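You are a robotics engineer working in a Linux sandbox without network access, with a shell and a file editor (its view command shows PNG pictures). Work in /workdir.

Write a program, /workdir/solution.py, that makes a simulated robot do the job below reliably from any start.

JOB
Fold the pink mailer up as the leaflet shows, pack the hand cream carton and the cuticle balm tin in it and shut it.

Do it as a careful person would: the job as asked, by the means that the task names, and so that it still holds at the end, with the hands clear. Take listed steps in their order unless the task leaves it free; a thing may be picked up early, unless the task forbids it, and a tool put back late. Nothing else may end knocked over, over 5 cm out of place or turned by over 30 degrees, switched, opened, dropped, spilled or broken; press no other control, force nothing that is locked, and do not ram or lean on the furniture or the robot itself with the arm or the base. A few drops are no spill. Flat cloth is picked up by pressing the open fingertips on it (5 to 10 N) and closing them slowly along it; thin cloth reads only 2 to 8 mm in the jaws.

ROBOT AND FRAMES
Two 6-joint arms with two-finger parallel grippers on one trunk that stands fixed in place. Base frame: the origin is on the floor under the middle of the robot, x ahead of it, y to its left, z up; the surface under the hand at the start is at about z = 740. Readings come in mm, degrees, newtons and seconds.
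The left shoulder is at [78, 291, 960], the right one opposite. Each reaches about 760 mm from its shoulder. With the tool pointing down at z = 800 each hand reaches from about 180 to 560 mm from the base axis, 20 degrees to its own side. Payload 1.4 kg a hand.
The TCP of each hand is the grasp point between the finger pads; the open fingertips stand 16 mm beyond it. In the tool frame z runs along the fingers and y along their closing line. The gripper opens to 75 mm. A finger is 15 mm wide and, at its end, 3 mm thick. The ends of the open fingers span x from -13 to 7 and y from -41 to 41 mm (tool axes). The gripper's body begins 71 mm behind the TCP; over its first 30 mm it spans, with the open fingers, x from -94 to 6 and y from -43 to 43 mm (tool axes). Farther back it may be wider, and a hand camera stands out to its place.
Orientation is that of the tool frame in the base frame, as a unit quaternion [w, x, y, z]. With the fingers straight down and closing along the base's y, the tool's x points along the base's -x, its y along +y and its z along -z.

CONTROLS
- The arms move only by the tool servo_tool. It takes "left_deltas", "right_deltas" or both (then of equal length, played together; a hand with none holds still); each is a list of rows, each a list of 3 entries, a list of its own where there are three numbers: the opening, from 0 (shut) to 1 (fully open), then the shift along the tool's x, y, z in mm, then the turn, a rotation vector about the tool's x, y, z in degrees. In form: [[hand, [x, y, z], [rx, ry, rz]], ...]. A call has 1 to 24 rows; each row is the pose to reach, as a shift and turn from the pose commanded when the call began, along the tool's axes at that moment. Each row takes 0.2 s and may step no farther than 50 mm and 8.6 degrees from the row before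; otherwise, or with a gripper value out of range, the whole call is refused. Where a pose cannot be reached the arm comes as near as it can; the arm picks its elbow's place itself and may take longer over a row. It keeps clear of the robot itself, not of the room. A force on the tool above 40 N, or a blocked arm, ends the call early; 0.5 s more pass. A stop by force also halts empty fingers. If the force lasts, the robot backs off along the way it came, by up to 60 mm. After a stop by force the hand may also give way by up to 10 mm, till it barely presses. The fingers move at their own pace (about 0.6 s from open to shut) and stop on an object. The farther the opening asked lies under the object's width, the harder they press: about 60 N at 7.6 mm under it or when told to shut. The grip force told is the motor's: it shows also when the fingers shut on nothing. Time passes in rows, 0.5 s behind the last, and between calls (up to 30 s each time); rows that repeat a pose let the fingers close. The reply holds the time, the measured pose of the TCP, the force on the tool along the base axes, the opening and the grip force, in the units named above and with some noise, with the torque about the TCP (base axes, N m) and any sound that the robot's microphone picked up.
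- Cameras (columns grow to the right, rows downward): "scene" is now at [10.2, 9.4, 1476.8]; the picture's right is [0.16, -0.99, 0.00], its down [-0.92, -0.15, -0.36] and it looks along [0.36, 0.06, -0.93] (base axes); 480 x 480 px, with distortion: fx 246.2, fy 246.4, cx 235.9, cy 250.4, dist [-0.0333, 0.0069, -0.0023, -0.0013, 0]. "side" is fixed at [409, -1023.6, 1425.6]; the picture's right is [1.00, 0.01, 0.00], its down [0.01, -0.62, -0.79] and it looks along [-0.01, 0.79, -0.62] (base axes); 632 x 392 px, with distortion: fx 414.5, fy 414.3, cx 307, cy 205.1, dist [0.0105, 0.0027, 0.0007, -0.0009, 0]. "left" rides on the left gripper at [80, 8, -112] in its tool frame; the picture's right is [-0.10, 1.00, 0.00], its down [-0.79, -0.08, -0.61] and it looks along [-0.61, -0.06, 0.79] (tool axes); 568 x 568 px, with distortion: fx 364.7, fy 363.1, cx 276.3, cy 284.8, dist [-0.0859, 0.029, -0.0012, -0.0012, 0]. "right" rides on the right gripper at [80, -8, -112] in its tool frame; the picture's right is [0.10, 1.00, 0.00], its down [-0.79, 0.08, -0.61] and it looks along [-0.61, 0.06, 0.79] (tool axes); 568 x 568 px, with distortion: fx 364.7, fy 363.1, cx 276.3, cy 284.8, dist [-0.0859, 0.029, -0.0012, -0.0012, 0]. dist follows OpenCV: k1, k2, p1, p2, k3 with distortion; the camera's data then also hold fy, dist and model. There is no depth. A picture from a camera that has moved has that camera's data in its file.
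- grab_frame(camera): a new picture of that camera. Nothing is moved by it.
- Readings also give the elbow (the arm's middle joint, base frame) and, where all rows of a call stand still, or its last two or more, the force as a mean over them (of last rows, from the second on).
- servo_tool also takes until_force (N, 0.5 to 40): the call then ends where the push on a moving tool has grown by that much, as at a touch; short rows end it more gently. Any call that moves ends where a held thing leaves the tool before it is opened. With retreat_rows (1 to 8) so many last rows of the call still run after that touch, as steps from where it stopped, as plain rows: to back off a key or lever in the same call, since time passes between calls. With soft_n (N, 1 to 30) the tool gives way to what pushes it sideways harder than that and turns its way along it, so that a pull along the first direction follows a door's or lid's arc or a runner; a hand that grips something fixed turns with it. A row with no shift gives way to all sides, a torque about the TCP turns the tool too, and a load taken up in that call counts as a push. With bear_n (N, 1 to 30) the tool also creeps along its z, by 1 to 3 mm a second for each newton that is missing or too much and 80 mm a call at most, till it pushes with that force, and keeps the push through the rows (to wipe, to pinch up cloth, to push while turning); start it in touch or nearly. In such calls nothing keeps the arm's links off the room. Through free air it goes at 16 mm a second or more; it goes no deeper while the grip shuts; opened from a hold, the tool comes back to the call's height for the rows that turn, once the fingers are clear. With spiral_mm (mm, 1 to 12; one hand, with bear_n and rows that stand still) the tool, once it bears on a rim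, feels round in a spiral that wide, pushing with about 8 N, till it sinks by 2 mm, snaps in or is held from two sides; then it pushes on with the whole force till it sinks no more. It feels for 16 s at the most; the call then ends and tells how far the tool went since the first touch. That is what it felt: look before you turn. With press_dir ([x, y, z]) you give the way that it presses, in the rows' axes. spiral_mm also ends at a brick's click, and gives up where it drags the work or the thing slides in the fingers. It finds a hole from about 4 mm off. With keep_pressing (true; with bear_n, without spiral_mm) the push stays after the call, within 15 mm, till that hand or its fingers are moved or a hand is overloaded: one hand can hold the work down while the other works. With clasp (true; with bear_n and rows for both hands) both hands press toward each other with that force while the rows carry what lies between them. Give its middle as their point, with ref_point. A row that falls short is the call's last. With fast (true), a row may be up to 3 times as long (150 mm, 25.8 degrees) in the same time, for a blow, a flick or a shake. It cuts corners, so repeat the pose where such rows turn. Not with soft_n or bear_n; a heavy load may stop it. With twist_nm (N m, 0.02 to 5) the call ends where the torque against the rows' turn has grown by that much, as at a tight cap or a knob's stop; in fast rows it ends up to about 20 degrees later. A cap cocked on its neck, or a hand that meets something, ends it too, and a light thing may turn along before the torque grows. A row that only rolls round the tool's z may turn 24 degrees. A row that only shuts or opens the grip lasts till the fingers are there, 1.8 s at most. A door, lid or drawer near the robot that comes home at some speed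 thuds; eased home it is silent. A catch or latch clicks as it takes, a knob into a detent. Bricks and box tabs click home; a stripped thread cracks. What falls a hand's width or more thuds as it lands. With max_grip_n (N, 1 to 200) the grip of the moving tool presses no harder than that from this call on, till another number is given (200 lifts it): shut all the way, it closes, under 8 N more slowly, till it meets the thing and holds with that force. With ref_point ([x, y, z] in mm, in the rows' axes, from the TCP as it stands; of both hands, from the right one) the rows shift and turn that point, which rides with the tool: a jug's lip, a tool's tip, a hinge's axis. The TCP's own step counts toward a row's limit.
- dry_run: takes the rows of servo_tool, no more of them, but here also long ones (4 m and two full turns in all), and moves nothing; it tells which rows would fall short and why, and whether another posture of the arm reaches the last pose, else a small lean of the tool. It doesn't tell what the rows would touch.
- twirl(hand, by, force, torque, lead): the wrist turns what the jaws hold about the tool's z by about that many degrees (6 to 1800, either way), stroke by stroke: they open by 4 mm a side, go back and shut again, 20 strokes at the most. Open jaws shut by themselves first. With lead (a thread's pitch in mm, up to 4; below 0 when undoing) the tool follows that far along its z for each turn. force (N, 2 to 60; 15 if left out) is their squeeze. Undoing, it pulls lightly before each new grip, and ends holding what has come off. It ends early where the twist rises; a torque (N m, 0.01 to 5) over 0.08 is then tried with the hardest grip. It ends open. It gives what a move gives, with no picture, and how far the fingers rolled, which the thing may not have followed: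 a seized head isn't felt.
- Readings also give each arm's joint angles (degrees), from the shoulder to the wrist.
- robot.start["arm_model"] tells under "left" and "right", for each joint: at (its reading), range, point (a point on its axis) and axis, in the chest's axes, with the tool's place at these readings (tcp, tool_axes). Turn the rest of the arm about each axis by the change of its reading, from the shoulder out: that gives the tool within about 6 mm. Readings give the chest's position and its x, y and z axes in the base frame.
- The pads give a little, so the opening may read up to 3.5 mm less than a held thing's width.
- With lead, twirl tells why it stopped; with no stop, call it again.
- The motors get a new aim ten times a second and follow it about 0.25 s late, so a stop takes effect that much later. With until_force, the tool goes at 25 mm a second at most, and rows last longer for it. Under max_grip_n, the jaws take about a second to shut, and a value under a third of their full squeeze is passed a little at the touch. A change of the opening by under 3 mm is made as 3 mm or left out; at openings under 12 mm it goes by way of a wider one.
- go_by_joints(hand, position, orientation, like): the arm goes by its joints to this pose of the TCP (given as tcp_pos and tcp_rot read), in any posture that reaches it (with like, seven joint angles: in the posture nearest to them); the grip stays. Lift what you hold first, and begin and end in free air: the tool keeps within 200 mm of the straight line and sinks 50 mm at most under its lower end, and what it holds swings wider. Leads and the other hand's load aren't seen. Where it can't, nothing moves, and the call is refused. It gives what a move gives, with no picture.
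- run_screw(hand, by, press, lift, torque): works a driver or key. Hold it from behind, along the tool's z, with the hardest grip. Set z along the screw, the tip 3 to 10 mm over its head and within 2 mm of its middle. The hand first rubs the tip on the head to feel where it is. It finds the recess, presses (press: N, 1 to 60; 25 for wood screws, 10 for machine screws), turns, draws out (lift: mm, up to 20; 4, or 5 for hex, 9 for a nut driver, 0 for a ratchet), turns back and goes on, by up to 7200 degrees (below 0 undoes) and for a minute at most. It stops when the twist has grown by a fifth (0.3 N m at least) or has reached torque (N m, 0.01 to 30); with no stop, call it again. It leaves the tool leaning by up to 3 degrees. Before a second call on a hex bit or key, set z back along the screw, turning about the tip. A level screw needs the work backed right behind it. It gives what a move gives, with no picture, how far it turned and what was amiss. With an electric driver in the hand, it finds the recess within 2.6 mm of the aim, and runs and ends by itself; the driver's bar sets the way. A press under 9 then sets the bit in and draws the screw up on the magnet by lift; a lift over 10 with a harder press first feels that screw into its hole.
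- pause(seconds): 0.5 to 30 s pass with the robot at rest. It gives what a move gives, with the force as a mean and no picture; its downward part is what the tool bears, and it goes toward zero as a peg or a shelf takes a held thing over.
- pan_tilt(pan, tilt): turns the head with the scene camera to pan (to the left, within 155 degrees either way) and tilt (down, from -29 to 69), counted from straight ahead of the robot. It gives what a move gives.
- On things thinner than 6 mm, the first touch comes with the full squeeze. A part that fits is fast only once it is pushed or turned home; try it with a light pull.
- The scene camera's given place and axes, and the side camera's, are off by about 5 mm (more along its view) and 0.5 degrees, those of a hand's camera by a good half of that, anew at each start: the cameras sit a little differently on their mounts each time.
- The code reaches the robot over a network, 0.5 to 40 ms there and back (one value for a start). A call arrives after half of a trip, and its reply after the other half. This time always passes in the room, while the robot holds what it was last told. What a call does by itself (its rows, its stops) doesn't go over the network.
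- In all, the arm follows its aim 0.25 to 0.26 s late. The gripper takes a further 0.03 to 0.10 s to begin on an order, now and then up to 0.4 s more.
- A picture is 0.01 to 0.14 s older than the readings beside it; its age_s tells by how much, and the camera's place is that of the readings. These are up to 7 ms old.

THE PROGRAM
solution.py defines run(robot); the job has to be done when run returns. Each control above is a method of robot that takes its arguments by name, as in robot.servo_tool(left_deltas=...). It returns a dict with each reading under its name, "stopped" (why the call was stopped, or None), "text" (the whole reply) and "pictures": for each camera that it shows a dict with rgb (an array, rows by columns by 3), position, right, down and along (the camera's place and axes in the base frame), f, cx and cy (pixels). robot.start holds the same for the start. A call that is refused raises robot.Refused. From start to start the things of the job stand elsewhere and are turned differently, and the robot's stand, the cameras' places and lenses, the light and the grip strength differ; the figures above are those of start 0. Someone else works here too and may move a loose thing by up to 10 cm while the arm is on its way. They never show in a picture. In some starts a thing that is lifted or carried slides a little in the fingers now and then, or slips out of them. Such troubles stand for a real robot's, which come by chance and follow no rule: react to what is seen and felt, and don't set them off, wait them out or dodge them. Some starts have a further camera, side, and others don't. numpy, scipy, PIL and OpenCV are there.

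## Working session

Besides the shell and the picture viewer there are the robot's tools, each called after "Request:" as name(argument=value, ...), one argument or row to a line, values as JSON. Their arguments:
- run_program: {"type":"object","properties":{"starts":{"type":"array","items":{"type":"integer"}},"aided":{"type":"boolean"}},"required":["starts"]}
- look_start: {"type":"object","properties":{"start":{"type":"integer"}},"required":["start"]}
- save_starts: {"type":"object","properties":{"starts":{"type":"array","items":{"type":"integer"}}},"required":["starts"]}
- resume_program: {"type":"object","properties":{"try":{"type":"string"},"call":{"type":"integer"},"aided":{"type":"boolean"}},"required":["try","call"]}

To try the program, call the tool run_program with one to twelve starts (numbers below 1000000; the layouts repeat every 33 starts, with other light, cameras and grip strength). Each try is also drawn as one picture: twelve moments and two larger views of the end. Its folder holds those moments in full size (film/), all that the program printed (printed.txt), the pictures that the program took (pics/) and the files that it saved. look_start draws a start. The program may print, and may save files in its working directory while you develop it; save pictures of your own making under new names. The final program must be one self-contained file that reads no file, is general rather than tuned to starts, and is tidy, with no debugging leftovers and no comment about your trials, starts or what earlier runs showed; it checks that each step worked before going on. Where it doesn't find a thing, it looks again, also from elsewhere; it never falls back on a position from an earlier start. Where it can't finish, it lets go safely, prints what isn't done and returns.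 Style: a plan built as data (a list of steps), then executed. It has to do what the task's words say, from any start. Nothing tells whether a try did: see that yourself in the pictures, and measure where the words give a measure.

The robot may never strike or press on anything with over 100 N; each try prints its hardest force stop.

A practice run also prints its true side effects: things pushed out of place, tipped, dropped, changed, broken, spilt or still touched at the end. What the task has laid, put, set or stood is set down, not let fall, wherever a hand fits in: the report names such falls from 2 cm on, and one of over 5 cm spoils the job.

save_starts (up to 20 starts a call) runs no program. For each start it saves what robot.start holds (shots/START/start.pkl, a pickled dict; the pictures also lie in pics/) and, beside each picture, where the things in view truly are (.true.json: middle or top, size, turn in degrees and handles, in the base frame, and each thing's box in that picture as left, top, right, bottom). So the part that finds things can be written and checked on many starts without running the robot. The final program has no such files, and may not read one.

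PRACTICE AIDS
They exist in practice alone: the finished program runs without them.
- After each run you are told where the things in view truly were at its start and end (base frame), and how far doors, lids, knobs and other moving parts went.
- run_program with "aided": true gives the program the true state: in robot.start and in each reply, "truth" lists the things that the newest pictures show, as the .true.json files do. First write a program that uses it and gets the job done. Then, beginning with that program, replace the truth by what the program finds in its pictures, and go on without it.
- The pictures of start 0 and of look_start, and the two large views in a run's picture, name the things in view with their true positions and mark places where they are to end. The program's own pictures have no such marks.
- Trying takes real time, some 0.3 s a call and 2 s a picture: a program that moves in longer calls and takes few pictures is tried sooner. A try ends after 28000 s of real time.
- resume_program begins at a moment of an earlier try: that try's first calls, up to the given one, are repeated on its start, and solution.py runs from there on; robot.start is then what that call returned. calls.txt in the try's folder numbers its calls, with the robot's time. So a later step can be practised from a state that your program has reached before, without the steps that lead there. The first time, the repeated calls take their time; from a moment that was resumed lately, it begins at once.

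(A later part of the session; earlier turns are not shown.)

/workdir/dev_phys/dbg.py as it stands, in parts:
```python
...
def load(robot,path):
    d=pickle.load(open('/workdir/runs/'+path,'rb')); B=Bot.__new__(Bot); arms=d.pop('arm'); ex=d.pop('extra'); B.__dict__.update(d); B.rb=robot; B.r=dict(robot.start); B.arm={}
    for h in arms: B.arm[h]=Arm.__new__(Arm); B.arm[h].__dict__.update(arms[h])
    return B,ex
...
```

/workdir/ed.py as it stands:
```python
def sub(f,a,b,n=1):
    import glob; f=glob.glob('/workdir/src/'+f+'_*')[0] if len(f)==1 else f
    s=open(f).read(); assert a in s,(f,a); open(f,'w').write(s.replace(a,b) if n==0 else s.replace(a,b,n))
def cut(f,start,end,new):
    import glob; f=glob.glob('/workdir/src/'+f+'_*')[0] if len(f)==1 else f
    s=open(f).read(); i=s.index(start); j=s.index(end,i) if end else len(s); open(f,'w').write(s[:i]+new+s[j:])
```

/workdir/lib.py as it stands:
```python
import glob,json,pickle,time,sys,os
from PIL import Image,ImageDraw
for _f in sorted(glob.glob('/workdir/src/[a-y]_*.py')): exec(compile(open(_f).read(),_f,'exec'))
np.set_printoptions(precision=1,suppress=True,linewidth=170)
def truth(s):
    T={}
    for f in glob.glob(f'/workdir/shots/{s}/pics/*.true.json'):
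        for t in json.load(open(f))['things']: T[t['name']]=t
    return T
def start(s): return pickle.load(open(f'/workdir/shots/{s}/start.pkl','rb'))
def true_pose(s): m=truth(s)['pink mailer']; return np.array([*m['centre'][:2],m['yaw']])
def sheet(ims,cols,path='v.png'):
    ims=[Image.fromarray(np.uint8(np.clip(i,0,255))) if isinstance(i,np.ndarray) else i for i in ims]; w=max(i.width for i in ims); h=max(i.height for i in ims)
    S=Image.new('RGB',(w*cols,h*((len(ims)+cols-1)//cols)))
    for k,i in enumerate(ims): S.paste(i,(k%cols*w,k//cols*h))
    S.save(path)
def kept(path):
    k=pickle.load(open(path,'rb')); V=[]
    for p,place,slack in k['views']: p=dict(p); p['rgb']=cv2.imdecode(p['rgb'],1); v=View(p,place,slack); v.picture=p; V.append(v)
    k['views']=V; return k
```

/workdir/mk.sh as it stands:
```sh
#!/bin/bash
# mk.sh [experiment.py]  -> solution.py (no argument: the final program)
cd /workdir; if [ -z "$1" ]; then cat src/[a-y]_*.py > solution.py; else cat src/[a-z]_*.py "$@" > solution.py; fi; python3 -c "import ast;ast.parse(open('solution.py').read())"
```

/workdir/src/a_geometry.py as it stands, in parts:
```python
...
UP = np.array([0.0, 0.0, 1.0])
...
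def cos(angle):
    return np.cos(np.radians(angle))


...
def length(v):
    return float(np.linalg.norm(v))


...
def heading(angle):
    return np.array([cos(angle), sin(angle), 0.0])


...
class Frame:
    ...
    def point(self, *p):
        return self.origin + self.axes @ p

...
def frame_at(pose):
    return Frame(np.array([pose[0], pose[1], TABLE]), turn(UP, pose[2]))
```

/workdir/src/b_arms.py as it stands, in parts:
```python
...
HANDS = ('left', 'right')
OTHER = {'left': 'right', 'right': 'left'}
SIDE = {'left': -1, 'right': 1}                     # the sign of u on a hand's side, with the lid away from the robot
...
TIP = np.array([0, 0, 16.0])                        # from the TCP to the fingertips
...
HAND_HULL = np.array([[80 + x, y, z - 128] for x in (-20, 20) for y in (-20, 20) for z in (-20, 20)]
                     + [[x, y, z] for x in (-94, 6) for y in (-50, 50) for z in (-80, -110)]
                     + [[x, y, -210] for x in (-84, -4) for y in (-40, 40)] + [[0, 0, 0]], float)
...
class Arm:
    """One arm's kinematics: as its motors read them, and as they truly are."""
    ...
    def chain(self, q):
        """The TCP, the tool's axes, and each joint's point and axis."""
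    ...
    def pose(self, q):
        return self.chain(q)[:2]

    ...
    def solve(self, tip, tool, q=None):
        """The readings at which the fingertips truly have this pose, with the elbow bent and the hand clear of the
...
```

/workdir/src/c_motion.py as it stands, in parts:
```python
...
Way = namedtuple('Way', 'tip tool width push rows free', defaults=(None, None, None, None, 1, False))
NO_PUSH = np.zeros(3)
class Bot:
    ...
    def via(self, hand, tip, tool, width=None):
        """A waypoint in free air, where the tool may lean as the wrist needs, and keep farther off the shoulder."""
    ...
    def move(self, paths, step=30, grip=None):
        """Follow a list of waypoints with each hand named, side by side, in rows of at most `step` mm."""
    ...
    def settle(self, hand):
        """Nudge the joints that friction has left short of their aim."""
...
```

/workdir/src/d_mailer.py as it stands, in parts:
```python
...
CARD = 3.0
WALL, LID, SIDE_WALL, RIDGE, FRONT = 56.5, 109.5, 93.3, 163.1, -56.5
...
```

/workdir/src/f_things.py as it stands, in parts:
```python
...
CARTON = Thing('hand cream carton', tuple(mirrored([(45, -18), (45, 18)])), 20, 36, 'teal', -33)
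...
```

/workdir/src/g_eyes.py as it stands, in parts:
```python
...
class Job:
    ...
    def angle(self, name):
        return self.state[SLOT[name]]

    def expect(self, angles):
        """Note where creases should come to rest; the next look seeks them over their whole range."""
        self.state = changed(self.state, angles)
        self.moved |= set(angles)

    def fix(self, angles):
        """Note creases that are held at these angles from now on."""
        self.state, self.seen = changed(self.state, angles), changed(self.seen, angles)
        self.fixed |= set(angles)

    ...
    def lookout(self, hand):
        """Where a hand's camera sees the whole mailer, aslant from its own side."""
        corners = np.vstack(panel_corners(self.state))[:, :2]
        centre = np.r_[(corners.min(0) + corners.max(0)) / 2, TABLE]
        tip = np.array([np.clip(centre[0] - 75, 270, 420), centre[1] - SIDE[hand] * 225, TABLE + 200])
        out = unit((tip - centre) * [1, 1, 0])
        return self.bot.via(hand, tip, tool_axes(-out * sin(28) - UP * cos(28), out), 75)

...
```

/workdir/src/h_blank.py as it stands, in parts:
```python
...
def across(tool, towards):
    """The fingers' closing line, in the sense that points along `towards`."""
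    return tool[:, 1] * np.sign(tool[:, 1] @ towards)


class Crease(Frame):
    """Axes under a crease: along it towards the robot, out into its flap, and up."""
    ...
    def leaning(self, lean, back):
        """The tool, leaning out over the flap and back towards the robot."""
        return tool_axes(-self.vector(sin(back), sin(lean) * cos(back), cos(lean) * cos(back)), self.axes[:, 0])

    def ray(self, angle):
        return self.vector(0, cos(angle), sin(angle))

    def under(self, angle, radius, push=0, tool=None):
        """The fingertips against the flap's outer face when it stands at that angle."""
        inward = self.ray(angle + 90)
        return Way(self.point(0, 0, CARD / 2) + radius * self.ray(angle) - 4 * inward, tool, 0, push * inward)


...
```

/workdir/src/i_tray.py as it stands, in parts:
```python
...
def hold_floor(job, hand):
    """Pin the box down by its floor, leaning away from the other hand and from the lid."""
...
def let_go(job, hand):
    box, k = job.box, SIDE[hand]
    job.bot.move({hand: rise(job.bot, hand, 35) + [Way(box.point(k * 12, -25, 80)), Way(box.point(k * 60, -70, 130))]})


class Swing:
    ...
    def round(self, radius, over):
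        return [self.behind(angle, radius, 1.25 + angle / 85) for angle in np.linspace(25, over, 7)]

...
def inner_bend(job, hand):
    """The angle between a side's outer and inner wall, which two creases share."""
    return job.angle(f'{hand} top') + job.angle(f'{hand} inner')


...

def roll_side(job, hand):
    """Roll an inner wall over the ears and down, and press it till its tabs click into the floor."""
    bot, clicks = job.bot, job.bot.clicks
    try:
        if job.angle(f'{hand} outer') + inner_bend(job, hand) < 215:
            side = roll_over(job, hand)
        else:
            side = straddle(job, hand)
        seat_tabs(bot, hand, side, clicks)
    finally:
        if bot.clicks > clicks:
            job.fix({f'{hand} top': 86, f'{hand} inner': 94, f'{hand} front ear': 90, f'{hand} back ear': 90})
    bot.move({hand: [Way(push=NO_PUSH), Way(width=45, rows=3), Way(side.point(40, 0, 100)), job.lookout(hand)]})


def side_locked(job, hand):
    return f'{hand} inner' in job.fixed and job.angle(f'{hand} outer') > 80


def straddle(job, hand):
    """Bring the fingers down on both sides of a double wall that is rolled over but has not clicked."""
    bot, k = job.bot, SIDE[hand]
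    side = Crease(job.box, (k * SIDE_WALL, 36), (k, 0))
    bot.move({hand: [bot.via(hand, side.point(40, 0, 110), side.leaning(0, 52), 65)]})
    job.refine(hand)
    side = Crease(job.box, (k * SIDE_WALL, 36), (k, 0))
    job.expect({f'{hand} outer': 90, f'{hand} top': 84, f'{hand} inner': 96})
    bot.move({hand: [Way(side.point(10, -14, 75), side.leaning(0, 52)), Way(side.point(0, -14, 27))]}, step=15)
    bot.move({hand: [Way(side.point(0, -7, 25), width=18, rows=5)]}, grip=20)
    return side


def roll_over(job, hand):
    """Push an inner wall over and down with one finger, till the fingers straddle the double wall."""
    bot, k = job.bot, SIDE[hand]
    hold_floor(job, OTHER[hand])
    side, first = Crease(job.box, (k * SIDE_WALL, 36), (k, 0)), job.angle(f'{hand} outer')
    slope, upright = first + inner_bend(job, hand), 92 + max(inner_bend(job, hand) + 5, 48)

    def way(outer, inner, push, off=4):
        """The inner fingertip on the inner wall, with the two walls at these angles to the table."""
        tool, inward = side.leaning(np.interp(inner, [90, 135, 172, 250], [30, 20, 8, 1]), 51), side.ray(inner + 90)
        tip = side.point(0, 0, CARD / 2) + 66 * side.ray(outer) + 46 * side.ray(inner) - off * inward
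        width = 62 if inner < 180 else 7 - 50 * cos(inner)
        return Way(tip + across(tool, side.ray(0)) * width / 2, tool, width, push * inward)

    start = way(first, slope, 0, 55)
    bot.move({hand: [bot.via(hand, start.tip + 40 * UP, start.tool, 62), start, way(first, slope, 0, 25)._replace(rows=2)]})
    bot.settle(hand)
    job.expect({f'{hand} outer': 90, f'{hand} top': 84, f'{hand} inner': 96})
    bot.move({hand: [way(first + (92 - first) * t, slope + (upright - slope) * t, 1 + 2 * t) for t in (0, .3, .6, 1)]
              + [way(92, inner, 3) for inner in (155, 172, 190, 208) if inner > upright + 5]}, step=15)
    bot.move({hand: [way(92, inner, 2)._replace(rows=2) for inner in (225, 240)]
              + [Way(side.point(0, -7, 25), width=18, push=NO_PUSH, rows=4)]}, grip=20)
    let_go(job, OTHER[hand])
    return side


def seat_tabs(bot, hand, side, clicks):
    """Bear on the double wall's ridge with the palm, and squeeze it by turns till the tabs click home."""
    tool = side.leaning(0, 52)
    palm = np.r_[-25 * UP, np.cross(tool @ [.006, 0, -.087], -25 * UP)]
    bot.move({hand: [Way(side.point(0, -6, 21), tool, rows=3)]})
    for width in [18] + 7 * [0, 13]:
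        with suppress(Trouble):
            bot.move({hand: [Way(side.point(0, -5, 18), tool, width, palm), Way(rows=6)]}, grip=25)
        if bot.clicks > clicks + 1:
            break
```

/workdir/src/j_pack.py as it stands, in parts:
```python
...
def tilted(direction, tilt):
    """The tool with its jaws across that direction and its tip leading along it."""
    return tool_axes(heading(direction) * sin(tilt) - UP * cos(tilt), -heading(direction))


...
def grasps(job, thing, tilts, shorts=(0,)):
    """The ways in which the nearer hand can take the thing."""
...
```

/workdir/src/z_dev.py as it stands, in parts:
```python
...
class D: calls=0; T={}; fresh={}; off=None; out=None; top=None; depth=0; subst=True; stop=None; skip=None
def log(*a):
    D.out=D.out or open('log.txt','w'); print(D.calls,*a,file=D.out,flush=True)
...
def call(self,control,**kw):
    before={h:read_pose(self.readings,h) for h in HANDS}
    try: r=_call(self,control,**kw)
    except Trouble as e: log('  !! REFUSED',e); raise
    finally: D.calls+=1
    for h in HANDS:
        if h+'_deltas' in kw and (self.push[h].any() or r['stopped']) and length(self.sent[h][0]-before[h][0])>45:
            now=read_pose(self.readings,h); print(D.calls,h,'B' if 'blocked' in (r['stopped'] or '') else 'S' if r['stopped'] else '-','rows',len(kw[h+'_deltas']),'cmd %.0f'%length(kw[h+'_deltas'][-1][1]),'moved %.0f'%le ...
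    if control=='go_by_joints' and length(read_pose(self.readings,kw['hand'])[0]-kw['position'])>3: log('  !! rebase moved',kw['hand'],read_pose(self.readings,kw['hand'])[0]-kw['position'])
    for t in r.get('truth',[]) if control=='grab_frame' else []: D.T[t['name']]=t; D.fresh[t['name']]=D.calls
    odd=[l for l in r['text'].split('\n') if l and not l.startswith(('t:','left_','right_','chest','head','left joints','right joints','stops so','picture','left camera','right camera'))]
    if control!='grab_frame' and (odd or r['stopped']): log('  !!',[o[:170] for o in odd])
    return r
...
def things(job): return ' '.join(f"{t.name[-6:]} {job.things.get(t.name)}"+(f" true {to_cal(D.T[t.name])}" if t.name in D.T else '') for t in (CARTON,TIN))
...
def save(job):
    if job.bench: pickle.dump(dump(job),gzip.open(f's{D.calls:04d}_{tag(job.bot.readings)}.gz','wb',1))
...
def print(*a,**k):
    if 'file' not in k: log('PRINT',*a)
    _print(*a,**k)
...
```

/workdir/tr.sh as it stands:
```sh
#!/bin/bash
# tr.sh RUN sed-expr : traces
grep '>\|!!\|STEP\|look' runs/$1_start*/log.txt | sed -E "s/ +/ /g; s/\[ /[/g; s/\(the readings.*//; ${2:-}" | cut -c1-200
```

```bash
cd /workdir && ./tr.sh 082 's/(RFE|RBE|RO|RT|RI|tuck)[=~][0-9]+(\([-+0-9]+\))? ?//g; s/ r\[[^]]*\] d\[[^]]*\] w[0-9]+$//' | sed -n '12,75p' | cut -c1-170 | awk 'NR<45 || NR%3==0'
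```

```text
520 > [424.4 -4.6 270.2] front=83 back=82 LFE=88 LBE=85 LO=50 |
523 > [424.4 -4.6 270.2] front=83 back=82 LFE=88 LBE=85 LO=50 |
526 > [424.4 -4.6 270.2] front=83 back=82 LFE=88 LBE=85 LO=50 LI=21 |
529 > [424.4 -4.6 270.2] front=83 back=82 LFE=88 LBE=85 LO=50 LI=21 |
532 > [424.4 -4.6 270.2] front=83 back=82 LFE=88 LBE=85 LO=50 LI=21 |
535 > [424.4 -4.6 270.2] front=83 back=82 LFE=88 LBE=85 LO=50 LI=21 |
538 > [424.4 -4.6 270.2] front=83 back=82 LFE=88 LBE=85 LO=50 LI=21 | l[-235 -45 186] d[2.4 0.4 5.2] w74
541 > [424.4 -4.6 270.2] front=83 back=82 LFE=88 LBE=85 LO=50 LI=21 | l[-235 -26 170] d[1.7 0.3 3.4] w71
544 > [424.4 -4.6 270.2] front=83 back=82 LFE=88 LBE=85 LO=50 LI=21 | l[-233 -9 158] d[2.4 1.2 4.9] w71
547 > [424.4 -4.6 270.2] front=83 back=82 LFE=88 LBE=85 LO=50 LI=21 | l[-232 5 145] d[3 1.3 4.5] w68
550 > [424.4 -4.6 270.2] front=83 back=82 LFE=88 LBE=85 LO=50 LI=21 | l[-231 17 132] d[2.1 1.3 4.5] w66
553 > [424.4 -4.6 270.2] front=83 back=82 LFE=88 LBE=85 LO=50 LI=21 | l[-230 27 120] d[2.4 1.6 5.1] w66
556 > [424.4 -4.6 270.2] front=83 back=82 LFE=88 LBE=85 LO=50 LI=21 | l[-229 34 106] d[2 1.2 4.1] w62
559 > [424.4 -4.6 270.2] front=83 back=82 LFE=88 LBE=85 LO=50 LI=21 | l[-229 37 81] d[1.8 1.5 3.9] w62
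562 > [424.4 -4.6 270.2] front=83 back=82 LFE=88 LBE=85 LO=50 LI=21 | l[-213 37 66] d[-0 -0.7 -4.8] w62
565 > [424.4 -4.6 270.2] front=83 back=82 LFE=88 LBE=85 LO=50 LI=21 | l[-200 37 72] d[-0.7 -4.9 -6.6] w62
568 > [424.4 -4.6 270.2] front=83 back=82 LFE=88 LBE=85 LO=50 LI=21 | l[-198 38 73] d[0.7 -0.6 2.1] w62
571 > [424.4 -4.6 270.2] front=83 back=82 LFE=88 LBE=85 LO=50 LI=21 | l[-199 36 70] d[1.7 -1.8 0.7] w62
574 > [424.4 -4.6 270.2] front=83 back=82 LFE=88 LBE=85 LO=50 LI=21 | l[-200 38 72] d[2.3 -5.9 -6.8] w62
577 > [424.4 -4.6 270.2] front=83 back=82 LFE=88 LBE=85 LO=54 LI=24 | l[-175 38 83] d[-1.9 -5 -6.5] w62
580 > [424.4 -4.6 270.2] front=83 back=82 LFE=88 LBE=85 LO=64 LI=26 | l[-156 37 91] d[-2.9 -4.2 -6.9] w62
583 > [424.4 -4.6 270.2] front=83 back=82 LFE=88 LBE=86 LO=74 LI=28 | l[-137 37 96] d[-4.4 -2.8 -6 ] w62
586 > [424.4 -4.6 270.2] front=83 back=81 LFE=88 LBE=88 LO=83 LT=3 LI=30 | l[-117 35 98] d[-5 -1.4 -4.8] w62
589 > [424.4 -4.6 270.2] front=83 back=81 LFE=90 LBE=90 LO=90 LT=8 LI=44 | l[-94 33 89] d[-2.9 3.7 6.5] w62
592 > [424.4 -4.6 270.2] front=83 back=81 LFE=90 LBE=90 LO=90 LT=12 LI=57 | l[-79 33 84] d[1.4 7.2 11.3] w62
595 > [424.4 -4.6 270.2] front=83 back=81 LFE=90 LBE=90 LO=90 LT=13 LI=71 | l[-74 33 75] d[5.6 9 13.5] w62
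598 > [424.4 -4.6 270.2] front=83 back=81 LFE=90 LBE=90 LO=90 LT=13 LI=94 | l[-73 32 59] d[7 7.3 10.5] w60
601 > [424.4 -4.6 270.2] front=83 back=81 LFE=89 LBE=88 LO=86 LT=12 LI=115 | l[-78 32 45] d[6.8 7 10.6] w54
604 > [424.4 -4.6 270.2] front=83 back=82 LFE=89 LBE=89 LO=88 LT=11 LI=123 | l[-78 33 40] d[9.3 7.5 11.1] w51
607 > [424.4 -4.6 270.2] front=83 back=82 LFE=90 LBE=89 LO=90 LT=9 LI=132 | l[-79 35 32] d[8.1 4 7.8] w44
610 > [424.4 -4.6 270.2] front=83 back=82 LFE=90 LBE=90 LO=90 LT=14 LI=134 | l[-78 36 28] d[14.3 4.2 9.6] w33
613 > [424.4 -4.6 270.2] front=83 back=82 LFE=90 LBE=90 LO=90 LT=26 LI=130 | l[-81 36 28] d[7.6 3.6 9.2] w26
616 > [424.4 -4.6 270.2] front=83 back=82 LFE=90 LBE=90 LO=90 LT=37 LI=128 | l[-84 36 27] d[3.4 2.3 7.4] w19
617 !! ['stopped in row 3 (left hand): the held thing left the tool; the commanded pose is now the measured one']
622 > [424.4 -4.6 269.2] front=83 back=82 LFE=90 LBE=90 LO=90 LT=43 LI=125 | l[-86 35 27] d[0 0 -0] w17
625 > [424.4 -4.6 269.2] front=83 back=82 LFE=90 LBE=90 LO=90 LT=43 LI=124 | l[-86 35 27] d[0 0 -0] w17
628 > [424.4 -4.6 269.2] front=83 back=82 LFE=90 LBE=90 LO=90 LT=43 LI=124 | l[-86 35 27] d[0.1 0 -0 ] w17
631 > [424.4 -4.6 269.2] front=83 back=82 LFE=90 LBE=90 LO=90 LT=43 LI=124 | l[-86 35 27] d[0.1 0 -0 ] w17
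634 > [424.4 -4.6 269.2] front=83 back=82 LFE=90 LBE=90 LO=90 LT=44 LI=124 | l[-86 35 27] d[0.1 -0.1 -0 ] w17
637 > [425.4 -4.6 269.2] front=83 back=82 LFE=90 LBE=90 LO=90 LT=44 LI=124 | l[-86 36 27] d[4 4.8 10.3] w17
640 > [426.4 -4.6 269.2] front=83 back=82 LFE=90 LBE=90 LO=90 LT=45 LI=123 | l[-86 36 27] d[4.3 5.7 12.1] w17
643 > [426.4 -4.6 269.2] front=83 back=82 LFE=90 LBE=90 LO=90 LT=47 LI=122 | l[-87 35 26] d[17.6 34.5 42.1] w17
646 > [426.4 -4.6 269.2] front=83 back=82 LFE=89 LBE=89 LO=89 LT=75 LI=96 | l[-88 35 24] d[32.1 62.4 64.3] w17
649 > [426.4 -4.6 269.2] front=83 back=82 LFE=89 LBE=89 LO=89 LT=76 LI=96 | l[-93 31 17] d[44.9 87.4 78.8] w17
652 > [426.4 -4.6 269.2] front=83 back=82 LFE=89 LBE=89 LO=89 LT=76 LI=95 | l[-93 30 17] d[45.3 87.1 79.1] w17
661 > [426.4 -4.6 269.2] front=83 back=82 LFE=90 LBE=90 LO=90 LT=75 LI=96 | l[-93 31 17] d[45.6 87.7 78.9] w16
670 > [426.4 -4.6 269.2] front=83 back=82 LFE=90 LBE=90 LO=90 LT=74 LI=97 | l[-92 32 18] d[46.6 89 79.6] w16
679 > [426.4 -5.6 269.2] front=83 back=82 LFE=90 LBE=90 LO=90 LT=74 LI=98 | l[-94 32 17] d[45.9 88 78.9] w15
688 > [426.4 -5.6 269.2] front=83 back=82 LFE=90 LBE=90 LO=90 LT=73 LI=99 | l[-94 32 18] d[46.2 88.7 79.3] w15
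697 > [426.4 -5.6 269.2] front=83 back=82 LFE=90 LBE=90 LO=90 LT=73 LI=100 | l[-94 33 18] d[46.4 88.8 79.3] w14
706 > [426.4 -5.6 269.2] front=83 back=82 LFE=90 LBE=90 LO=90 LT=72 LI=100 | l[-92 31 17] d[47.2 87.7 79 ] w14
```

```bash
cd /workdir && ./tr.sh 082 's/(RFE|RBE|RO|RT|RI|tuck|LFE|LBE)[=~][0-9]+(\([-+0-9]+\))? ?//g; s/ r\[[^]]*\] d\[[^]]*\] w[0-9]+$//; s/ d\[[^]]*\]//' | sed -n '76,200p' | cut -c1-150 | awk '/!!/ || NR%4==0'; for d in runs/08[01]_start*; do awk -v d=$d '/STEP roll/{s=$1; printf "%s %s:", substr(d,6), $5} /STEP/&&!/roll/{s=0} s&&/!!/{k=($0~/click, click/)?"CC":($0~/click/)?"C":($0~/left the tool/)?"left":($0~/blocked/)?"blk":"40N"; printf " %s@%d",k,$1-s} s&&/ look /{print " end@" $1-s}' $d/log.txt; done
```

```text
721 > [426.4 -5.6 269.2] front=83 back=82 LO=90 LT=72 LI=102 | l[-93 32 17] w14
733 > [426.4 -5.6 269.2] front=83 back=82 LO=90 LT=71 LI=102 | l[-93 32 18] w13
745 > [427.3 -8.6 269.2] front=83 back=83 LO=90 LT=77 LI=102 | l[-96 34 18] w13
746 !! ['heard: click, click']
754 > [427.3 -8.6 269.2] front=88 back=84 LO=90 LT=86 LI=94 | l[-95 33 17] w13
766 > [426.4 -6.6 268.2] front=88 back=88 LO=90 LT=87 LI=93 | l[-87 38 24] w45
778 > [426.4 -6.6 268.2] front=88 LO=90 LT=87 LI=93 | l[-141 -16 129] w55
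790 > [426.4 -6.6 268.2] front=88 back=88 LT=87 |
802 > [426.4 -6.6 268.2] front=88 LT=87 |
814 > [426.4 -6.6 268.2] LO=90 LT=87 LI=93 |
080_start17 left: left@10 CC@25 end@33
080_start17 right: left@14 CC@20 end@28
080_start32 left: left@13 CC@22 end@30
080_start32 left: end@40
080_start32 right: left@15 CC@28 end@36
081_start0 left: left@15 CC@32 end@40
081_start0 right: left@18 CC@25 end@33
081_start1 left: left@10 CC@20 end@28
081_start1 right: left@14 CC@23 end@31
081_start27 left: left@14 CC@25 end@33
081_start27 right: left@13 CC@20 end@28
081_start29 left: left@10 end@37
081_start29 left: 40N@15 blk@19 end@42
081_start29 left: 40N@14 end@38
081_start29 left: blk@15 end@40
081_start4 left: left@14 CC@27 end@35
081_start4 right: left@14 CC@23 end@31
081_start7 left: left@12 CC@21 end@29
081_start7 right: left@16 CC@23 end@31
```

```bash
cd /workdir && cat > e2.py <<'E'
D.subst=False; D.cams=('scene',); D.stop='pack the hand'
def seat_tabs(bot, hand, side, clicks):
    tool = side.leaning(0, 52); D.trace=24; D.cams=('scene',hand)
    palm = np.r_[-25 * UP, np.cross(tool @ [.006, 0, -.087], -25 * UP)]
    bot.move({hand: [Way(side.point(0, -4.5, 23), tool, 13, rows=4)]}, grip=25)
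    for width in [13] + 5 * [0, 13]:
        with suppress(Trouble):
            bot.move({hand: [Way(side.point(0, -4, 18), tool, width, palm), Way(rows=6)]}, grip=40)
        if bot.clicks > clicks + 1:
            break
    D.trace=0
E
./mk.sh e2.py
```

```text
(no output)
```

Request:
resume_program(
  try="runs/081_start29",
  call=484,
  aided=true,
)

```text
start 29: the program ran to its end; ended at 967 s after 82 calls; force stops 0; side effects: none; picture: runs/083_start29/film.png
truly, at the start (base frame, mm): pink mailer middle [429.0, 98.0, 741.0], turned -79.0 degrees; hand cream carton middle [581.0, 365.0, 750.0], turned 95.0 degrees; pink mailer inside top [433.0, 98.0, 743.0], turned -79.0 degrees; cuticle balm tin middle [341.0, -161.0, 749.0], turned -153.0 degrees; pink mailer left front ear middle [322.0, 194.0, 741.0], turned to -0.0 degrees (shut 90.0, open 0.0); pink mailer left wall top middle [398.0, 255.0, 741.0], turned to 0.0 degrees (shut 90.0, open 0.0); pink mailer right front ear middle [366.0, -32.0, 741.0], turned to -0.0 degrees (shut 90.0, open 0.0); pink mailer left inner wall middle [392.0, 288.0, 741.0], turned to 0.0 degrees (shut 90.0, open 0.0); pink mailer left outer wall middle [405.0, 220.0, 741.0], turned to -0.0 degrees (shut 90.0, open 0.0); pink mailer front wall middle [343.0, 81.0, 741.0], turned to 0.0 degrees (shut 90.0, open 0.0); pink mailer right outer wall middle [453.0, -25.0, 741.0], turned to -0.0 degrees (shut 90.0, open 0.0); pink mailer left back ear middle [492.0, 227.0, 741.0], turned to 0.0 degrees (shut 90.0, open 0.0); pink mailer right wall top middle [460.0, -59.0, 741.0], turned to 0.0 degrees (shut 90.0, open 0.0); pink mailer right inner wall middle [466.0, -93.0, 741.0], turned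 to 0.0 degrees (shut 90.0, open 0.0); pink mailer back wall middle [515.0, 115.0, 741.0], turned to -0.0 degrees (shut 90.0, open 0.0); pink mailer right back ear middle [536.0, 2.0, 741.0], turned to 0.0 degrees (shut 90.0, open 0.0)
truly, at the end (base frame, mm): pink mailer middle [416.0, 1.0, 741.0], turned -91.0 degrees; hand cream carton middle [360.0, 446.0, 750.0], turned 24.0 degrees; pink mailer inside top [420.0, 1.0, 743.0], turned -91.0 degrees; cuticle balm tin middle [372.0, -392.0, 749.0], turned 164.0 degrees; pink mailer right lid wing middle [474.0, -105.0, 860.0], turned to 0.1 degrees (shut 90.0, open 0.0); pink mailer left lid wing middle [476.0, 106.0, 860.0], turned to 0.4 degrees (shut 90.0, open 0.0); pink mailer left wall top middle [417.0, 91.0, 805.0], turned to 81.5 degrees (shut 90.0, open 0.0); pink mailer right wall top middle [416.0, -89.0, 804.0], turned to 92.0 degrees (shut 90.0, open 0.0); pink mailer left front ear middle [386.0, 92.0, 772.0], turned to 89.5 degrees (shut 90.0, open 0.0); pink mailer right front ear middle [384.0, -89.0, 772.0], turned to 89.5 degrees (shut 90.0, open 0.0); pink mailer left outer wall middle [418.0, 95.0, 773.0], turned to 89.6 degrees (shut 90.0, open 0.0); pink mailer right outer wall middle [415.0, -92.0, 773.0], turned to 89.6 degrees (shut 90.0, open 0.0); pink mailer left inner wall middle [417.0, 87.0, 775.0], turned to 97.8 degrees (shut 90.0, open 0.0); pink mailer right inner wall middle [416.0, -85.0, 773.0], turned to 87.3 degrees (shut 90.0, open 0.0); pink mailer right back ear middle [447.0, -89.0, 772.0], turned to 89.5 degrees (shut 90.0, open 0.0); pink mailer left back ear middle [449.0, 91.0, 772.0], turned to 89.5 degrees (shut 90.0, open 0.0)
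truly, parts that move: pink mailer left front ear turns from 90 (shut) to 0 (open) degrees: -0 at the start, -0 to 90 on the way, 89.5 at the end; pink mailer left wall top turns from 90 (shut) to 0 (open) degrees: 0 at the start, -0.4 to 81.9 on the way, 81.5 at the end; pink mailer right front ear turns from 90 (shut) to 0 (open) degrees: -0 at the start, -0 to 90.1 on the way, 89.5 at the end; pink mailer left inner wall turns from 90 (shut) to 0 (open) degrees: 0 at the start, 0 to 128.3 on the way, 97.8 at the end; pink mailer left outer wall turns from 90 (shut) to 0 (open) degrees: -0 at the start, -0 to 90.4 on the way, 89.6 at the end; pink mailer front wall turns from 90 (shut) to 0 (open) degrees: 0 at the start, 0 to 89.1 on the way, 89.1 at the end; pink mailer right outer wall turns from 90 (shut) to 0 (open) degrees: -0 at the start, -0 to 90.5 on the way, 89.6 at the end; pink mailer left back ear turns from 90 (shut) to 0 (open) degrees: 0 at the start, 0 to 90.4 on the way, 89.5 at the end
```

```bash
cd /workdir && ./tr.sh 083 's/(RFE|RBE|tuck|LFE|LBE)[=~][0-9]+(\([-+0-9]+\))? ?//g;  s/ d\[[^]]*\]//g' | cut -c1-170
```

```text
486 STEP roll the left side in t=862
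496 !! ['stopped in row 3 (left hand): the held thing left the tool; the commanded pose is now the measured one']
500 !! ['stopped in row 2 (left hand): the held thing left the tool; the commanded pose is now the measured one']
505 > [427.4 -5.6 270.2] front=83 back=82 LO=90 LT=52 LI=121 RI=22 | l[-88 37 28] w14 r[59 -72 131] w0
508 > [427.4 -6.6 270.2] front=83 back=82 LO=90 LT=70 LI=108 RI=22 | l[-95 31 17] w12 r[58 -72 131] w0
511 > [427.4 -6.6 270.2] front=83 back=82 LO=90 LT=69 LI=110 RI=22 | l[-95 31 17] w10 r[58 -72 131] w0
514 > [427.4 -6.6 270.2] front=83 back=82 LO=90 LT=70 LI=109 RI=22 | l[-93 31 18] w13 r[58 -72 131] w0
517 > [427.3 -7.6 269.2] front=83 back=82 LO=90 LT=69 LI=110 RI=22 | l[-95 30 18] w9 r[58 -71 131] w0
518 !! ['heard: click, click']
520 > [427.3 -7.6 269.2] front=86 back=83 LO=90 LT=82 LI=99 RI=22 | l[-94 31 17] w13 r[58 -71 131] w0
528 look 1.2s [425.4 -4.6 268.2] err[-0.4 -0.1 -0.5] front~88 back~87 LO=90 LT=82(+4) LI=97(-3) RO=48 RI=22
528 STEP roll the right side in t=915
540 !! ['stopped in row 8 (right hand): the held thing left the tool; the commanded pose is now the measured one']
544 !! ['stopped in row 4 (right hand): the held thing left the tool; the commanded pose is now the measured one']
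549 > [429.4 -5.7 267.2] front=88 back=88 LT=82 LI=97 RO=90 RT=50 RI=124 | l[-59 -71 133] w0 r[87 35 27] w13
552 > [429.4 -5.7 267.2] front=88 back=88 LT=82 LI=97 RO=90 RT=70 RI=106 | l[-59 -71 133] w0 r[92 29 15] w13
555 > [429.4 -4.7 268.2] front=88 back=87 LT=82 LI=98 RO=90 RT=72 RI=108 | l[-59 -70 133] w0 r[93 27 15] w8
556 !! ['heard: click, click']
558 > [429.4 -4.7 268.2] front=89 back=89 LT=82 LI=98 RO=90 RT=93 RI=87 | l[-59 -70 133] w0 r[92 27 13] w13
566 look 1.1s [427.4 -6.6 268.2] err[-0.4 -0. 0.3] front~89 back~89 LO=90 LT=82(+4) LI=98(-4) RO=90 RT=92(-6) RI=87(+7)
```

```bash
cd /workdir && cat > p.py <<'E'
exec(open('ed.py').read())
cut('i','def roll_side','def side_locked','''def roll_side(job, hand):
    """Roll an inner wall over the ears and down, and press it till its tabs click into the floor."""
    bot, clicks = job.bot, job.bot.clicks
    try:
        side = roll_over(job, hand)
        seat_tabs(bot, hand, side, clicks)
    finally:
        if bot.clicks > clicks:
            job.fix({f'{hand} top': 86, f'{hand} inner': 94, f'{hand} front ear': 90, f'{hand} back ear': 90})
    bot.move({hand: [Way(push=NO_PUSH), Way(width=45, rows=3), Way(side.point(40, 0, 100)), job.lookout(hand)]})


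''')
cut('i','def straddle',None,'''def roll_over(job, hand):
    """Push an inner wall over and down with one finger, till the fingers straddle the double wall."""
    bot, k = job.bot, SIDE[hand]
    hold_floor(job, OTHER[hand])
    side = Crease(job.box, (k * SIDE_WALL, 36), (k, 0))
    first, bend = job.angle(f'{hand} outer'), inner_bend(job, hand)
    upright = 92 + max(bend + 5, 48)

    def on_inner(outer, inner, push, off=4):
        """The inner fingertip on the inner wall, with the two walls at these angles to the table."""
        tool, inward = side.leaning(np.interp(inner, [90, 135, 172, 250], [30, 20, 8, 1]), 51), side.ray(inner + 90)
        tip = side.point(0, 0, CARD / 2) + 66 * side.ray(outer) + 46 * side.ray(inner) - off * inward
        width = 62 if inner < 180 else 7 - 50 * cos(inner)
        return Way(tip + across(tool, side.ray(0)) * width / 2, tool, width, push * inward)

    def on_outer(outer, push, off=0):
        """The outer fingertip on the outer wall, with the other finger above the inner wall."""
        way, tool = side.under(outer, 52, push), side.leaning(max(10, 98 - outer), 51)
        return Way(way.tip + off * side.ray(0) - across(tool, side.ray(0)) * 34, tool, 68, way.push)

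    if bend < 70:
        approach = [on_inner(first, first + bend, 0, off) for off in (55, 25)]
        rising = [on_inner(first + (92 - first) * t, first + bend + (upright - first - bend) * t, 1 + 2 * t)
                  for t in (0, .3, .6, 1)]
    else:
        approach = [on_outer(first, 0, off) for off in (45, 20)]
        rising, upright = [on_outer(first + (92 - first) * t, 3 * t) for t in (0, .3, .6, 1)], min(upright - 10, 200)
    bot.move({hand: [bot.via(hand, approach[0].tip + 45 * UP, *approach[0][1:3]), approach[0],
                     approach[1]._replace(rows=2)]})
    bot.settle(hand)
    job.expect({f'{hand} outer': 90, f'{hand} top': 84, f'{hand} inner': 96})
    bot.move({hand: rising + [on_inner(92, inner, 3) for inner in (155, 172, 190, 208) if inner > upright + 5]}, step=15)
    bot.move({hand: [on_inner(92, inner, 2)._replace(rows=2) for inner in (225, 240)]
              + [Way(side.point(0, -7, 25), width=18, push=NO_PUSH, rows=4)]}, grip=20)
    let_go(job, OTHER[hand])
    return side


def seat_tabs(bot, hand, side, clicks):
    """Bear on the double wall's ridge with the palm, and squeeze it by turns till the tabs click home."""
    tool = side.leaning(0, 52)
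    palm = np.r_[-25 * UP, np.cross(tool @ [.006, 0, -.087], -25 * UP)]
    bot.move({hand: [Way(side.point(0, -4.5, 23), tool, 13, rows=4)]}, grip=25)
    for width in [13] + 8 * [0, 13]:
        with suppress(Trouble):
            bot.move({hand: [Way(side.point(0, -4, 18), tool, width, palm), Way(rows=6)]}, grip=45)
        if bot.clicks > clicks + 1 and width:
            break

''')
sub('src/z_dev.py',"log('  !!',[o[:170] for o in odd])","log('  !!',[o[:170] for o in odd],*['%s:%d'%(f.name,f.lineno-globals()[f.name].__code__.co_firstlineno) for f in traceback.extract_stack() if f.name in globals() and callable(globals()[f.name]) and f.name not in('send','call','attempt','achieve','run')][-1:],'F',*[round(length(r[h+'_wrist_force'])) for h in HANDS])")
E
python3 p.py; cat > e2.py <<'E'
D.subst=False; D.cams=('scene','right'); D.traced={'roll the left':5}
_att3=attempt
def attempt(job,step): _att3(job,step); save(job); raise Halt
E
./mk.sh e2.py
```

```text
(no output)
```

Request:
resume_program(
  try="runs/081_start29",
  call=521,
  aided=true,
)

```text
start 29: the program ran to its end; ended at 1003 s after 140 calls; force stops 0; side effects: none; picture: runs/084_start29/film.png
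truly, at the start (base frame, mm): pink mailer middle [429.0, 98.0, 741.0], turned -79.0 degrees; hand cream carton middle [581.0, 365.0, 750.0], turned 95.0 degrees; pink mailer inside top [433.0, 98.0, 743.0], turned -79.0 degrees; cuticle balm tin middle [341.0, -161.0, 749.0], turned -153.0 degrees; pink mailer left front ear middle [322.0, 194.0, 741.0], turned to -0.0 degrees (shut 90.0, open 0.0); pink mailer left wall top middle [398.0, 255.0, 741.0], turned to 0.0 degrees (shut 90.0, open 0.0); pink mailer right front ear middle [366.0, -32.0, 741.0], turned to -0.0 degrees (shut 90.0, open 0.0); pink mailer left inner wall middle [392.0, 288.0, 741.0], turned to 0.0 degrees (shut 90.0, open 0.0); pink mailer left outer wall middle [405.0, 220.0, 741.0], turned to -0.0 degrees (shut 90.0, open 0.0); pink mailer front wall middle [343.0, 81.0, 741.0], turned to 0.0 degrees (shut 90.0, open 0.0); pink mailer right outer wall middle [453.0, -25.0, 741.0], turned to -0.0 degrees (shut 90.0, open 0.0); pink mailer left back ear middle [492.0, 227.0, 741.0], turned to 0.0 degrees (shut 90.0, open 0.0); pink mailer right wall top middle [460.0, -59.0, 741.0], turned to 0.0 degrees (shut 90.0, open 0.0); pink mailer right inner wall middle [466.0, -93.0, 741.0], turned to 0.0 degrees (shut 90.0, open 0.0); pink mailer back wall middle [515.0, 115.0, 741.0], turned to -0.0 degrees (shut 90.0, open 0.0); pink mailer right back ear middle [536.0, 2.0, 741.0], turned to 0.0 degrees (shut 90.0, open 0.0)
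truly, at the end (base frame, mm): pink mailer middle [396.0, -4.0, 741.0], turned -88.0 degrees; hand cream carton middle [360.0, 446.0, 750.0], turned 24.0 degrees; pink mailer inside top [400.0, -4.0, 743.0], turned -88.0 degrees; cuticle balm tin middle [372.0, -392.0, 749.0], turned 164.0 degrees; pink mailer right inner wall middle [402.0, -158.0, 820.0], turned to 22.3 degrees (shut 90.0, open 0.0); pink mailer left lid wing middle [454.0, 103.0, 860.0], turned to 0.4 degrees (shut 90.0, open 0.0); pink mailer right wall top middle [402.0, -144.0, 789.0], turned to -0.4 degrees (shut 90.0, open 0.0); pink mailer right lid wing middle [462.0, -107.0, 860.0], turned to 0.1 degrees (shut 90.0, open 0.0); pink mailer left wall top middle [393.0, 86.0, 805.0], turned to 83.7 degrees (shut 90.0, open 0.0); pink mailer left front ear middle [360.0, 85.0, 773.0], turned to 89.5 degrees (shut 90.0, open 0.0); pink mailer left outer wall middle [393.0, 89.0, 773.0], turned to 89.6 degrees (shut 90.0, open 0.0); pink mailer left inner wall middle [393.0, 82.0, 774.0], turned to 95.6 degrees (shut 90.0, open 0.0); pink mailer right outer wall middle [401.0, -120.0, 764.0], turned to 45.4 degrees (shut 90.0, open 0.0); pink mailer right front ear middle [367.0, -96.0, 773.0], turned to 88.8 degrees (shut 90.0, open 0.0); pink mailer left back ear middle [425.0, 87.0, 773.0], turned to 89.5 degrees (shut 90.0, open 0.0); pink mailer tuck flap middle [450.0, -2.0, 940.0], turned to 24.2 degrees (shut 90.0, open 0.0)
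truly, parts that move: pink mailer left front ear turns from 90 (shut) to 0 (open) degrees: -0 at the start, -0 to 90.9 on the way, 89.5 at the end; pink mailer left wall top turns from 90 (shut) to 0 (open) degrees: 0 at the start, -0.4 to 83.7 on the way, 83.7 at the end; pink mailer right front ear turns from 90 (shut) to 0 (open) degrees: -0 at the start, -0 to 89.3 on the way, 88.8 at the end; pink mailer left inner wall turns from 90 (shut) to 0 (open) degrees: 0 at the start, 0 to 131.5 on the way, 95.6 at the end; pink mailer left outer wall turns from 90 (shut) to 0 (open) degrees: -0 at the start, -0 to 90.5 on the way, 89.6 at the end; pink mailer front wall turns from 90 (shut) to 0 (open) degrees: 0 at the start, 0 to 87.9 on the way, 87.9 at the end; pink mailer right outer wall turns from 90 (shut) to 0 (open) degrees: -0 at the start, -0 to 50.1 on the way, 45.4 at the end; pink mailer left back ear turns from 90 (shut) to 0 (open) degrees: 0 at the start, 0 to 90.9 on the way, 89.5 at the end
```

```bash
cd /workdir && ./tr.sh 084 's/(RFE|RBE|tuck|LFE|LBE|RO|RI|front|back)[=~][0-9]+(\([-+0-9]+\))? ?//g;  s/ d\[[^]]*\]//g; s/ r\[[^]]*\] w[0-9]+$//' | grep -v '|$' | cut -c1-170
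```

```text
523 STEP roll the left side in t=939
548 > [408.4 -7.4 273.2] LO=52 LT=41 LI=73 | l[-201 5 171] w75
551 > [408.4 -7.4 273.2] LO=52 LT=41 LI=73 | l[-176 29 142] w72
554 > [408.4 -7.4 273.2] LO=52 LT=41 LI=73 | l[-156 36 117] w69
557 > [408.4 -7.4 273.2] LO=52 LT=41 LI=73 | l[-138 34 60] w69
560 > [408.4 -7.4 273.2] LO=52 LT=41 LI=73 | l[-125 33 60] w69
563 > [408.4 -7.4 273.2] LO=52 LT=41 LI=73 | l[-123 35 63] w69
566 > [408.4 -7.4 273.2] LO=52 LT=41 LI=73 | l[-124 39 67] w69
569 > [408.4 -7.4 273.2] LO=52 LT=41 LI=73 | l[-126 37 64] w69
572 > [408.4 -7.4 273.2] LO=52 LT=41 LI=73 | l[-124 36 65] w69
575 > [408.4 -7.4 273.2] LO=64 LT=41 LI=73 | l[-88 36 66] w69
578 > [408.4 -7.4 273.2] LO=90 LT=41 LI=73 | l[-61 35 63] w69
581 > [408.3 -8.4 273.2] LO=85 LT=32 LI=99 | l[-80 33 43] w52
584 > [408.3 -8.4 273.2] LO=89 LT=56 LI=109 | l[-87 34 25] w28
587 > [408.3 -8.4 273.2] LO=90 LT=57 LI=112 | l[-85 34 25] w18
590 > [408.3 -8.4 273.2] LO=90 LT=57 LI=111 | l[-85 34 25] w18
593 > [408.4 -7.4 273.2] LO=90 LT=57 LI=111 | l[-85 34 25] w18
596 > [409.3 -8.4 273.2] LO=90 LT=63 LI=113 | l[-88 35 25] w13
599 > [409.3 -8.4 273.2] LO=90 LT=71 LI=106 | l[-91 33 19] w13
602 > [409.3 -8.4 273.2] LO=90 LT=71 LI=106 | l[-94 32 18] w13
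605 > [409.3 -8.4 273.2] LO=90 LT=70 LI=106 | l[-94 32 18] w13
608 > [409.3 -8.4 273.2] LO=90 LT=69 LI=109 | l[-94 33 19] w10
611 > [409.3 -8.4 273.2] LO=90 LT=69 LI=110 | l[-94 33 18] w10
614 > [408.3 -9.4 272.2] LO=90 LT=69 LI=109 | l[-94 33 19] w14
617 > [408.3 -9.4 272.2] LO=90 LT=69 LI=109 | l[-94 33 19] w14
620 > [409.3 -11.4 273.2] LO=90 LT=69 LI=110 | l[-96 33 18] w10
623 > [409.3 -11.4 273.2] LO=90 LT=69 LI=110 | l[-96 33 18] w9
624 !! ['heard: click, click'] seat_tabs:7 F 27 2
626 > [408.3 -12.4 272.2] LO=90 LT=80 LI=99 | l[-93 32 17] w13
629 > [408.3 -12.4 272.2] LO=90 LT=83 LI=97 | l[-93 32 17] w13
632 > [408.3 -12.4 272.2] LO=90 LT=84 LI=96 | l[-87 37 24] w13
635 > [407.3 -11.4 271.2] LO=90 LT=84 LI=96 | l[-93 16 61] w45
638 > [407.3 -11.4 271.2] LO=90 LT=84 LI=96 | l[-129 -9 121] w51
641 > [407.3 -11.4 271.2] LT=84 | l[-180 -25 155] w62
661 look 1.2s [407.3 -11.4 271.2] err[-0.4 0.1 0.1] LO=90 LT=84 LI=96 
```

```bash
cd /workdir; ./mk.sh; cat > t8.py <<'E'
exec(open('/workdir/lib.py').read())
import gzip,glob
s=pickle.load(gzip.open(glob.glob('runs/081_start4/s0072*')[0]))
class J: pass
job=J(); job.things=s['job']['things']; job.bot=J(); job.bot.arm={}
for h in HANDS: a=Arm.__new__(Arm); vars(a).update(s['arm'][h]); job.bot.arm[h]=a
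print(job.things)
a=job.bot.arm['left']
for g in list(grasps(job,CARTON,(20,35,5,45,-10,-25,50),(0,28))):
    p=frame_at(job.things[CARTON.name]).origin-g.short*heading(g.direction); t=tilted(g.direction,g.tilt); q=a.solve(p,t)
    rp,rt=a.pose(q); hull=rp+rt@TIP+HAND_HULL@rt.T; print(g,q.round(),hull[hull[:,2]<852][:,0].min(),hull[hull[:,0].argmin()],a.chain(q)[2][3:5].round())
E
python3 t8.py; python3 - <<'E'
import json,glob
for s in range(33):
    T={t['name']:t for f in glob.glob(f'/workdir/shots/{s}/pics/*.true.json') for t in (lambda d:d if isinstance(d,list) else d.get('things',d))(json.load(open(f)))}
    print(s,*[[round(x) for x in (*T[n]['centre'][:2],T[n]['yaw'])] for n in ('hand cream carton','cuticle balm tin') if n in T and T[n]['centre'][0]<290],end='; ')
E
```

```text
{'hand cream carton': array([225, 315,  92]), 'cuticle balm tin': array([ 401, -254,    0])}
Grasp(direction=np.int64(272), tilt=20, short=0) [ -12.    8.  158.   18.   71. -101.] 173.0611514292762 [173.1 347.2 812.9] [[230. 336. 999.]
 [264. 343. 922.]]
Grasp(direction=np.int64(272), tilt=5, short=0) [  5.   7. 159.  14.  86. -83.] 174.9219245694473 [174.9 327.  819.3] [[227. 286. 998.]
 [267. 282. 924.]]
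Grasp(direction=np.int64(272), tilt=-10, short=0) [ 20.  14. 156.  14. 100. -68.] 175.95910413550592 [176.  305.9 820.6] [[235. 236. 985.]
 [266. 225. 908.]]
Grasp(direction=np.int64(272), tilt=-25, short=0) [ 31.  27. 149.  20. 111. -54.] 176.69425228195965 [176.7 285.3 816.7] [[247. 186. 957.]
 [262. 177. 875.]]
Grasp(direction=np.int64(92), tilt=20, short=28) [ 12.   9. 157.  20. 110. 105.] 174.2534812495672 [174.3 346.8 848.8] [[236. 263. 999.]
 [266. 257. 921.]]
Grasp(direction=np.int64(272), tilt=5, short=28) [ -5.   7. 159.  15.  86. -93.] 173.3529555024498 [173.4 355.2 819.5] [[227. 314. 998.]
 [265. 317. 924.]]
Grasp(direction=np.int64(272), tilt=-10, short=28) [ 11.  13. 158.  12. 101. -77.] 174.66280703480686 [174.7 334.  820.6] [[232. 266. 985.]
 [266. 259. 908.]]
Grasp(direction=np.int64(272), tilt=-25, short=28) [ 24.  25. 153.  15. 113. -62.] 175.2731812874479 [175.3 313.4 816.7] [[244. 218. 958.]
 [264. 209. 877.]]
0 [205, 356, -161]; 1; 2; 3; 4 [222, 319, 94]; 5; 6; 7; 8; 9 [246, 288, 57] [258, -303, -106]; 10 [249, 351, -109]; 11 [276, -348, 99]; 12; 13; 14 [287, 286, -32]; 15; 16; 17; 18; 19 [275, 187, -55]; 20; 21 [284, 219, -78]; 22; 23; 24; 25; 26; 27; 28; 29; 30; 31; 32; 
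```

```bash
cd /workdir && for d in runs/08[01]_start*; do grep -E '!!.*(40 N|blocked)' $d/log.txt | while read n rest; do st=$(awk -v n=$n '$2=="STEP"&&$1<n{s=$3" "$4" "$5" "$6} END{print s}' $d/log.txt); echo "${d:5} $n $st | $(echo $rest | grep -oE 'row [0-9]+ \((left|right)') | $(awk -v n=$n '$1>=n-4&&$1<=n{if(p)printf "%.1f ",$2-p; p=$2}' $d/calls.txt)"; done; done | grep -v 'roll the'
```

```text
080_start0 109 put the cuticle balm | row 3 (right | 0.7 0.7 0.7 1.1 
080_start0 153 lay the blank sideways | row 7 (right | 3.7 0.0 5.6 2.0 
080_start0 200 lift the front wall | row 15 (right | 0.7 0.7 1.4 3.4 
080_start0 241 raise the back wall | row 1 (right | 0.0 2.9 2.5 0.7 
080_start0 425 fold the right ears | row 14 (left | 8.5 2.8 4.2 3.4 
080_start0 463 fold the right ears | row 18 (left | 3.2 8.5 2.8 4.3 
080_start1 336 fold the right ears | row 4 (left | 4.2 3.4 8.5 1.3 
080_start17 102 lay the blank sideways | row 8 (left | 3.5 0.0 5.6 2.0 
080_start17 266 lift the left side | row 12 (left | 1.4 0.7 1.4 2.7 
080_start17 526 pack the cuticle balm | row 3 (right | 0.7 0.7 0.7 1.0 
080_start7 169 lift the front wall | row 3 (right | 1.4 1.4 4.9 6.0 
081_start0 552 pack the cuticle balm | row 3 (right | 0.7 0.7 0.8 1.0 
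081_start1 471 pack the hand cream | row 3 (left | 0.8 0.9 0.7 1.1 
081_start27 493 pack the hand cream | row 3 (left | 0.8 0.7 0.7 1.1 
081_start27 540 pack the cuticle balm | row 3 (right | 0.9 0.7 0.9 1.0 
081_start29 97 put the hand cream | row 3 (left | 0.8 0.7 1.0 1.0 
081_start29 168 lay the blank sideways | row 6 (right | 3.5 0.0 5.9 1.8 
081_start29 255 raise the back wall | row 1 (right | 2.9 0.7 2.6 0.6 
081_start4 224 put the cuticle balm | row 3 (right | 0.7 0.7 0.7 1.1 
081_start4 667 pack the cuticle balm | row 3 (right | 0.7 0.7 0.7 1.0 
```

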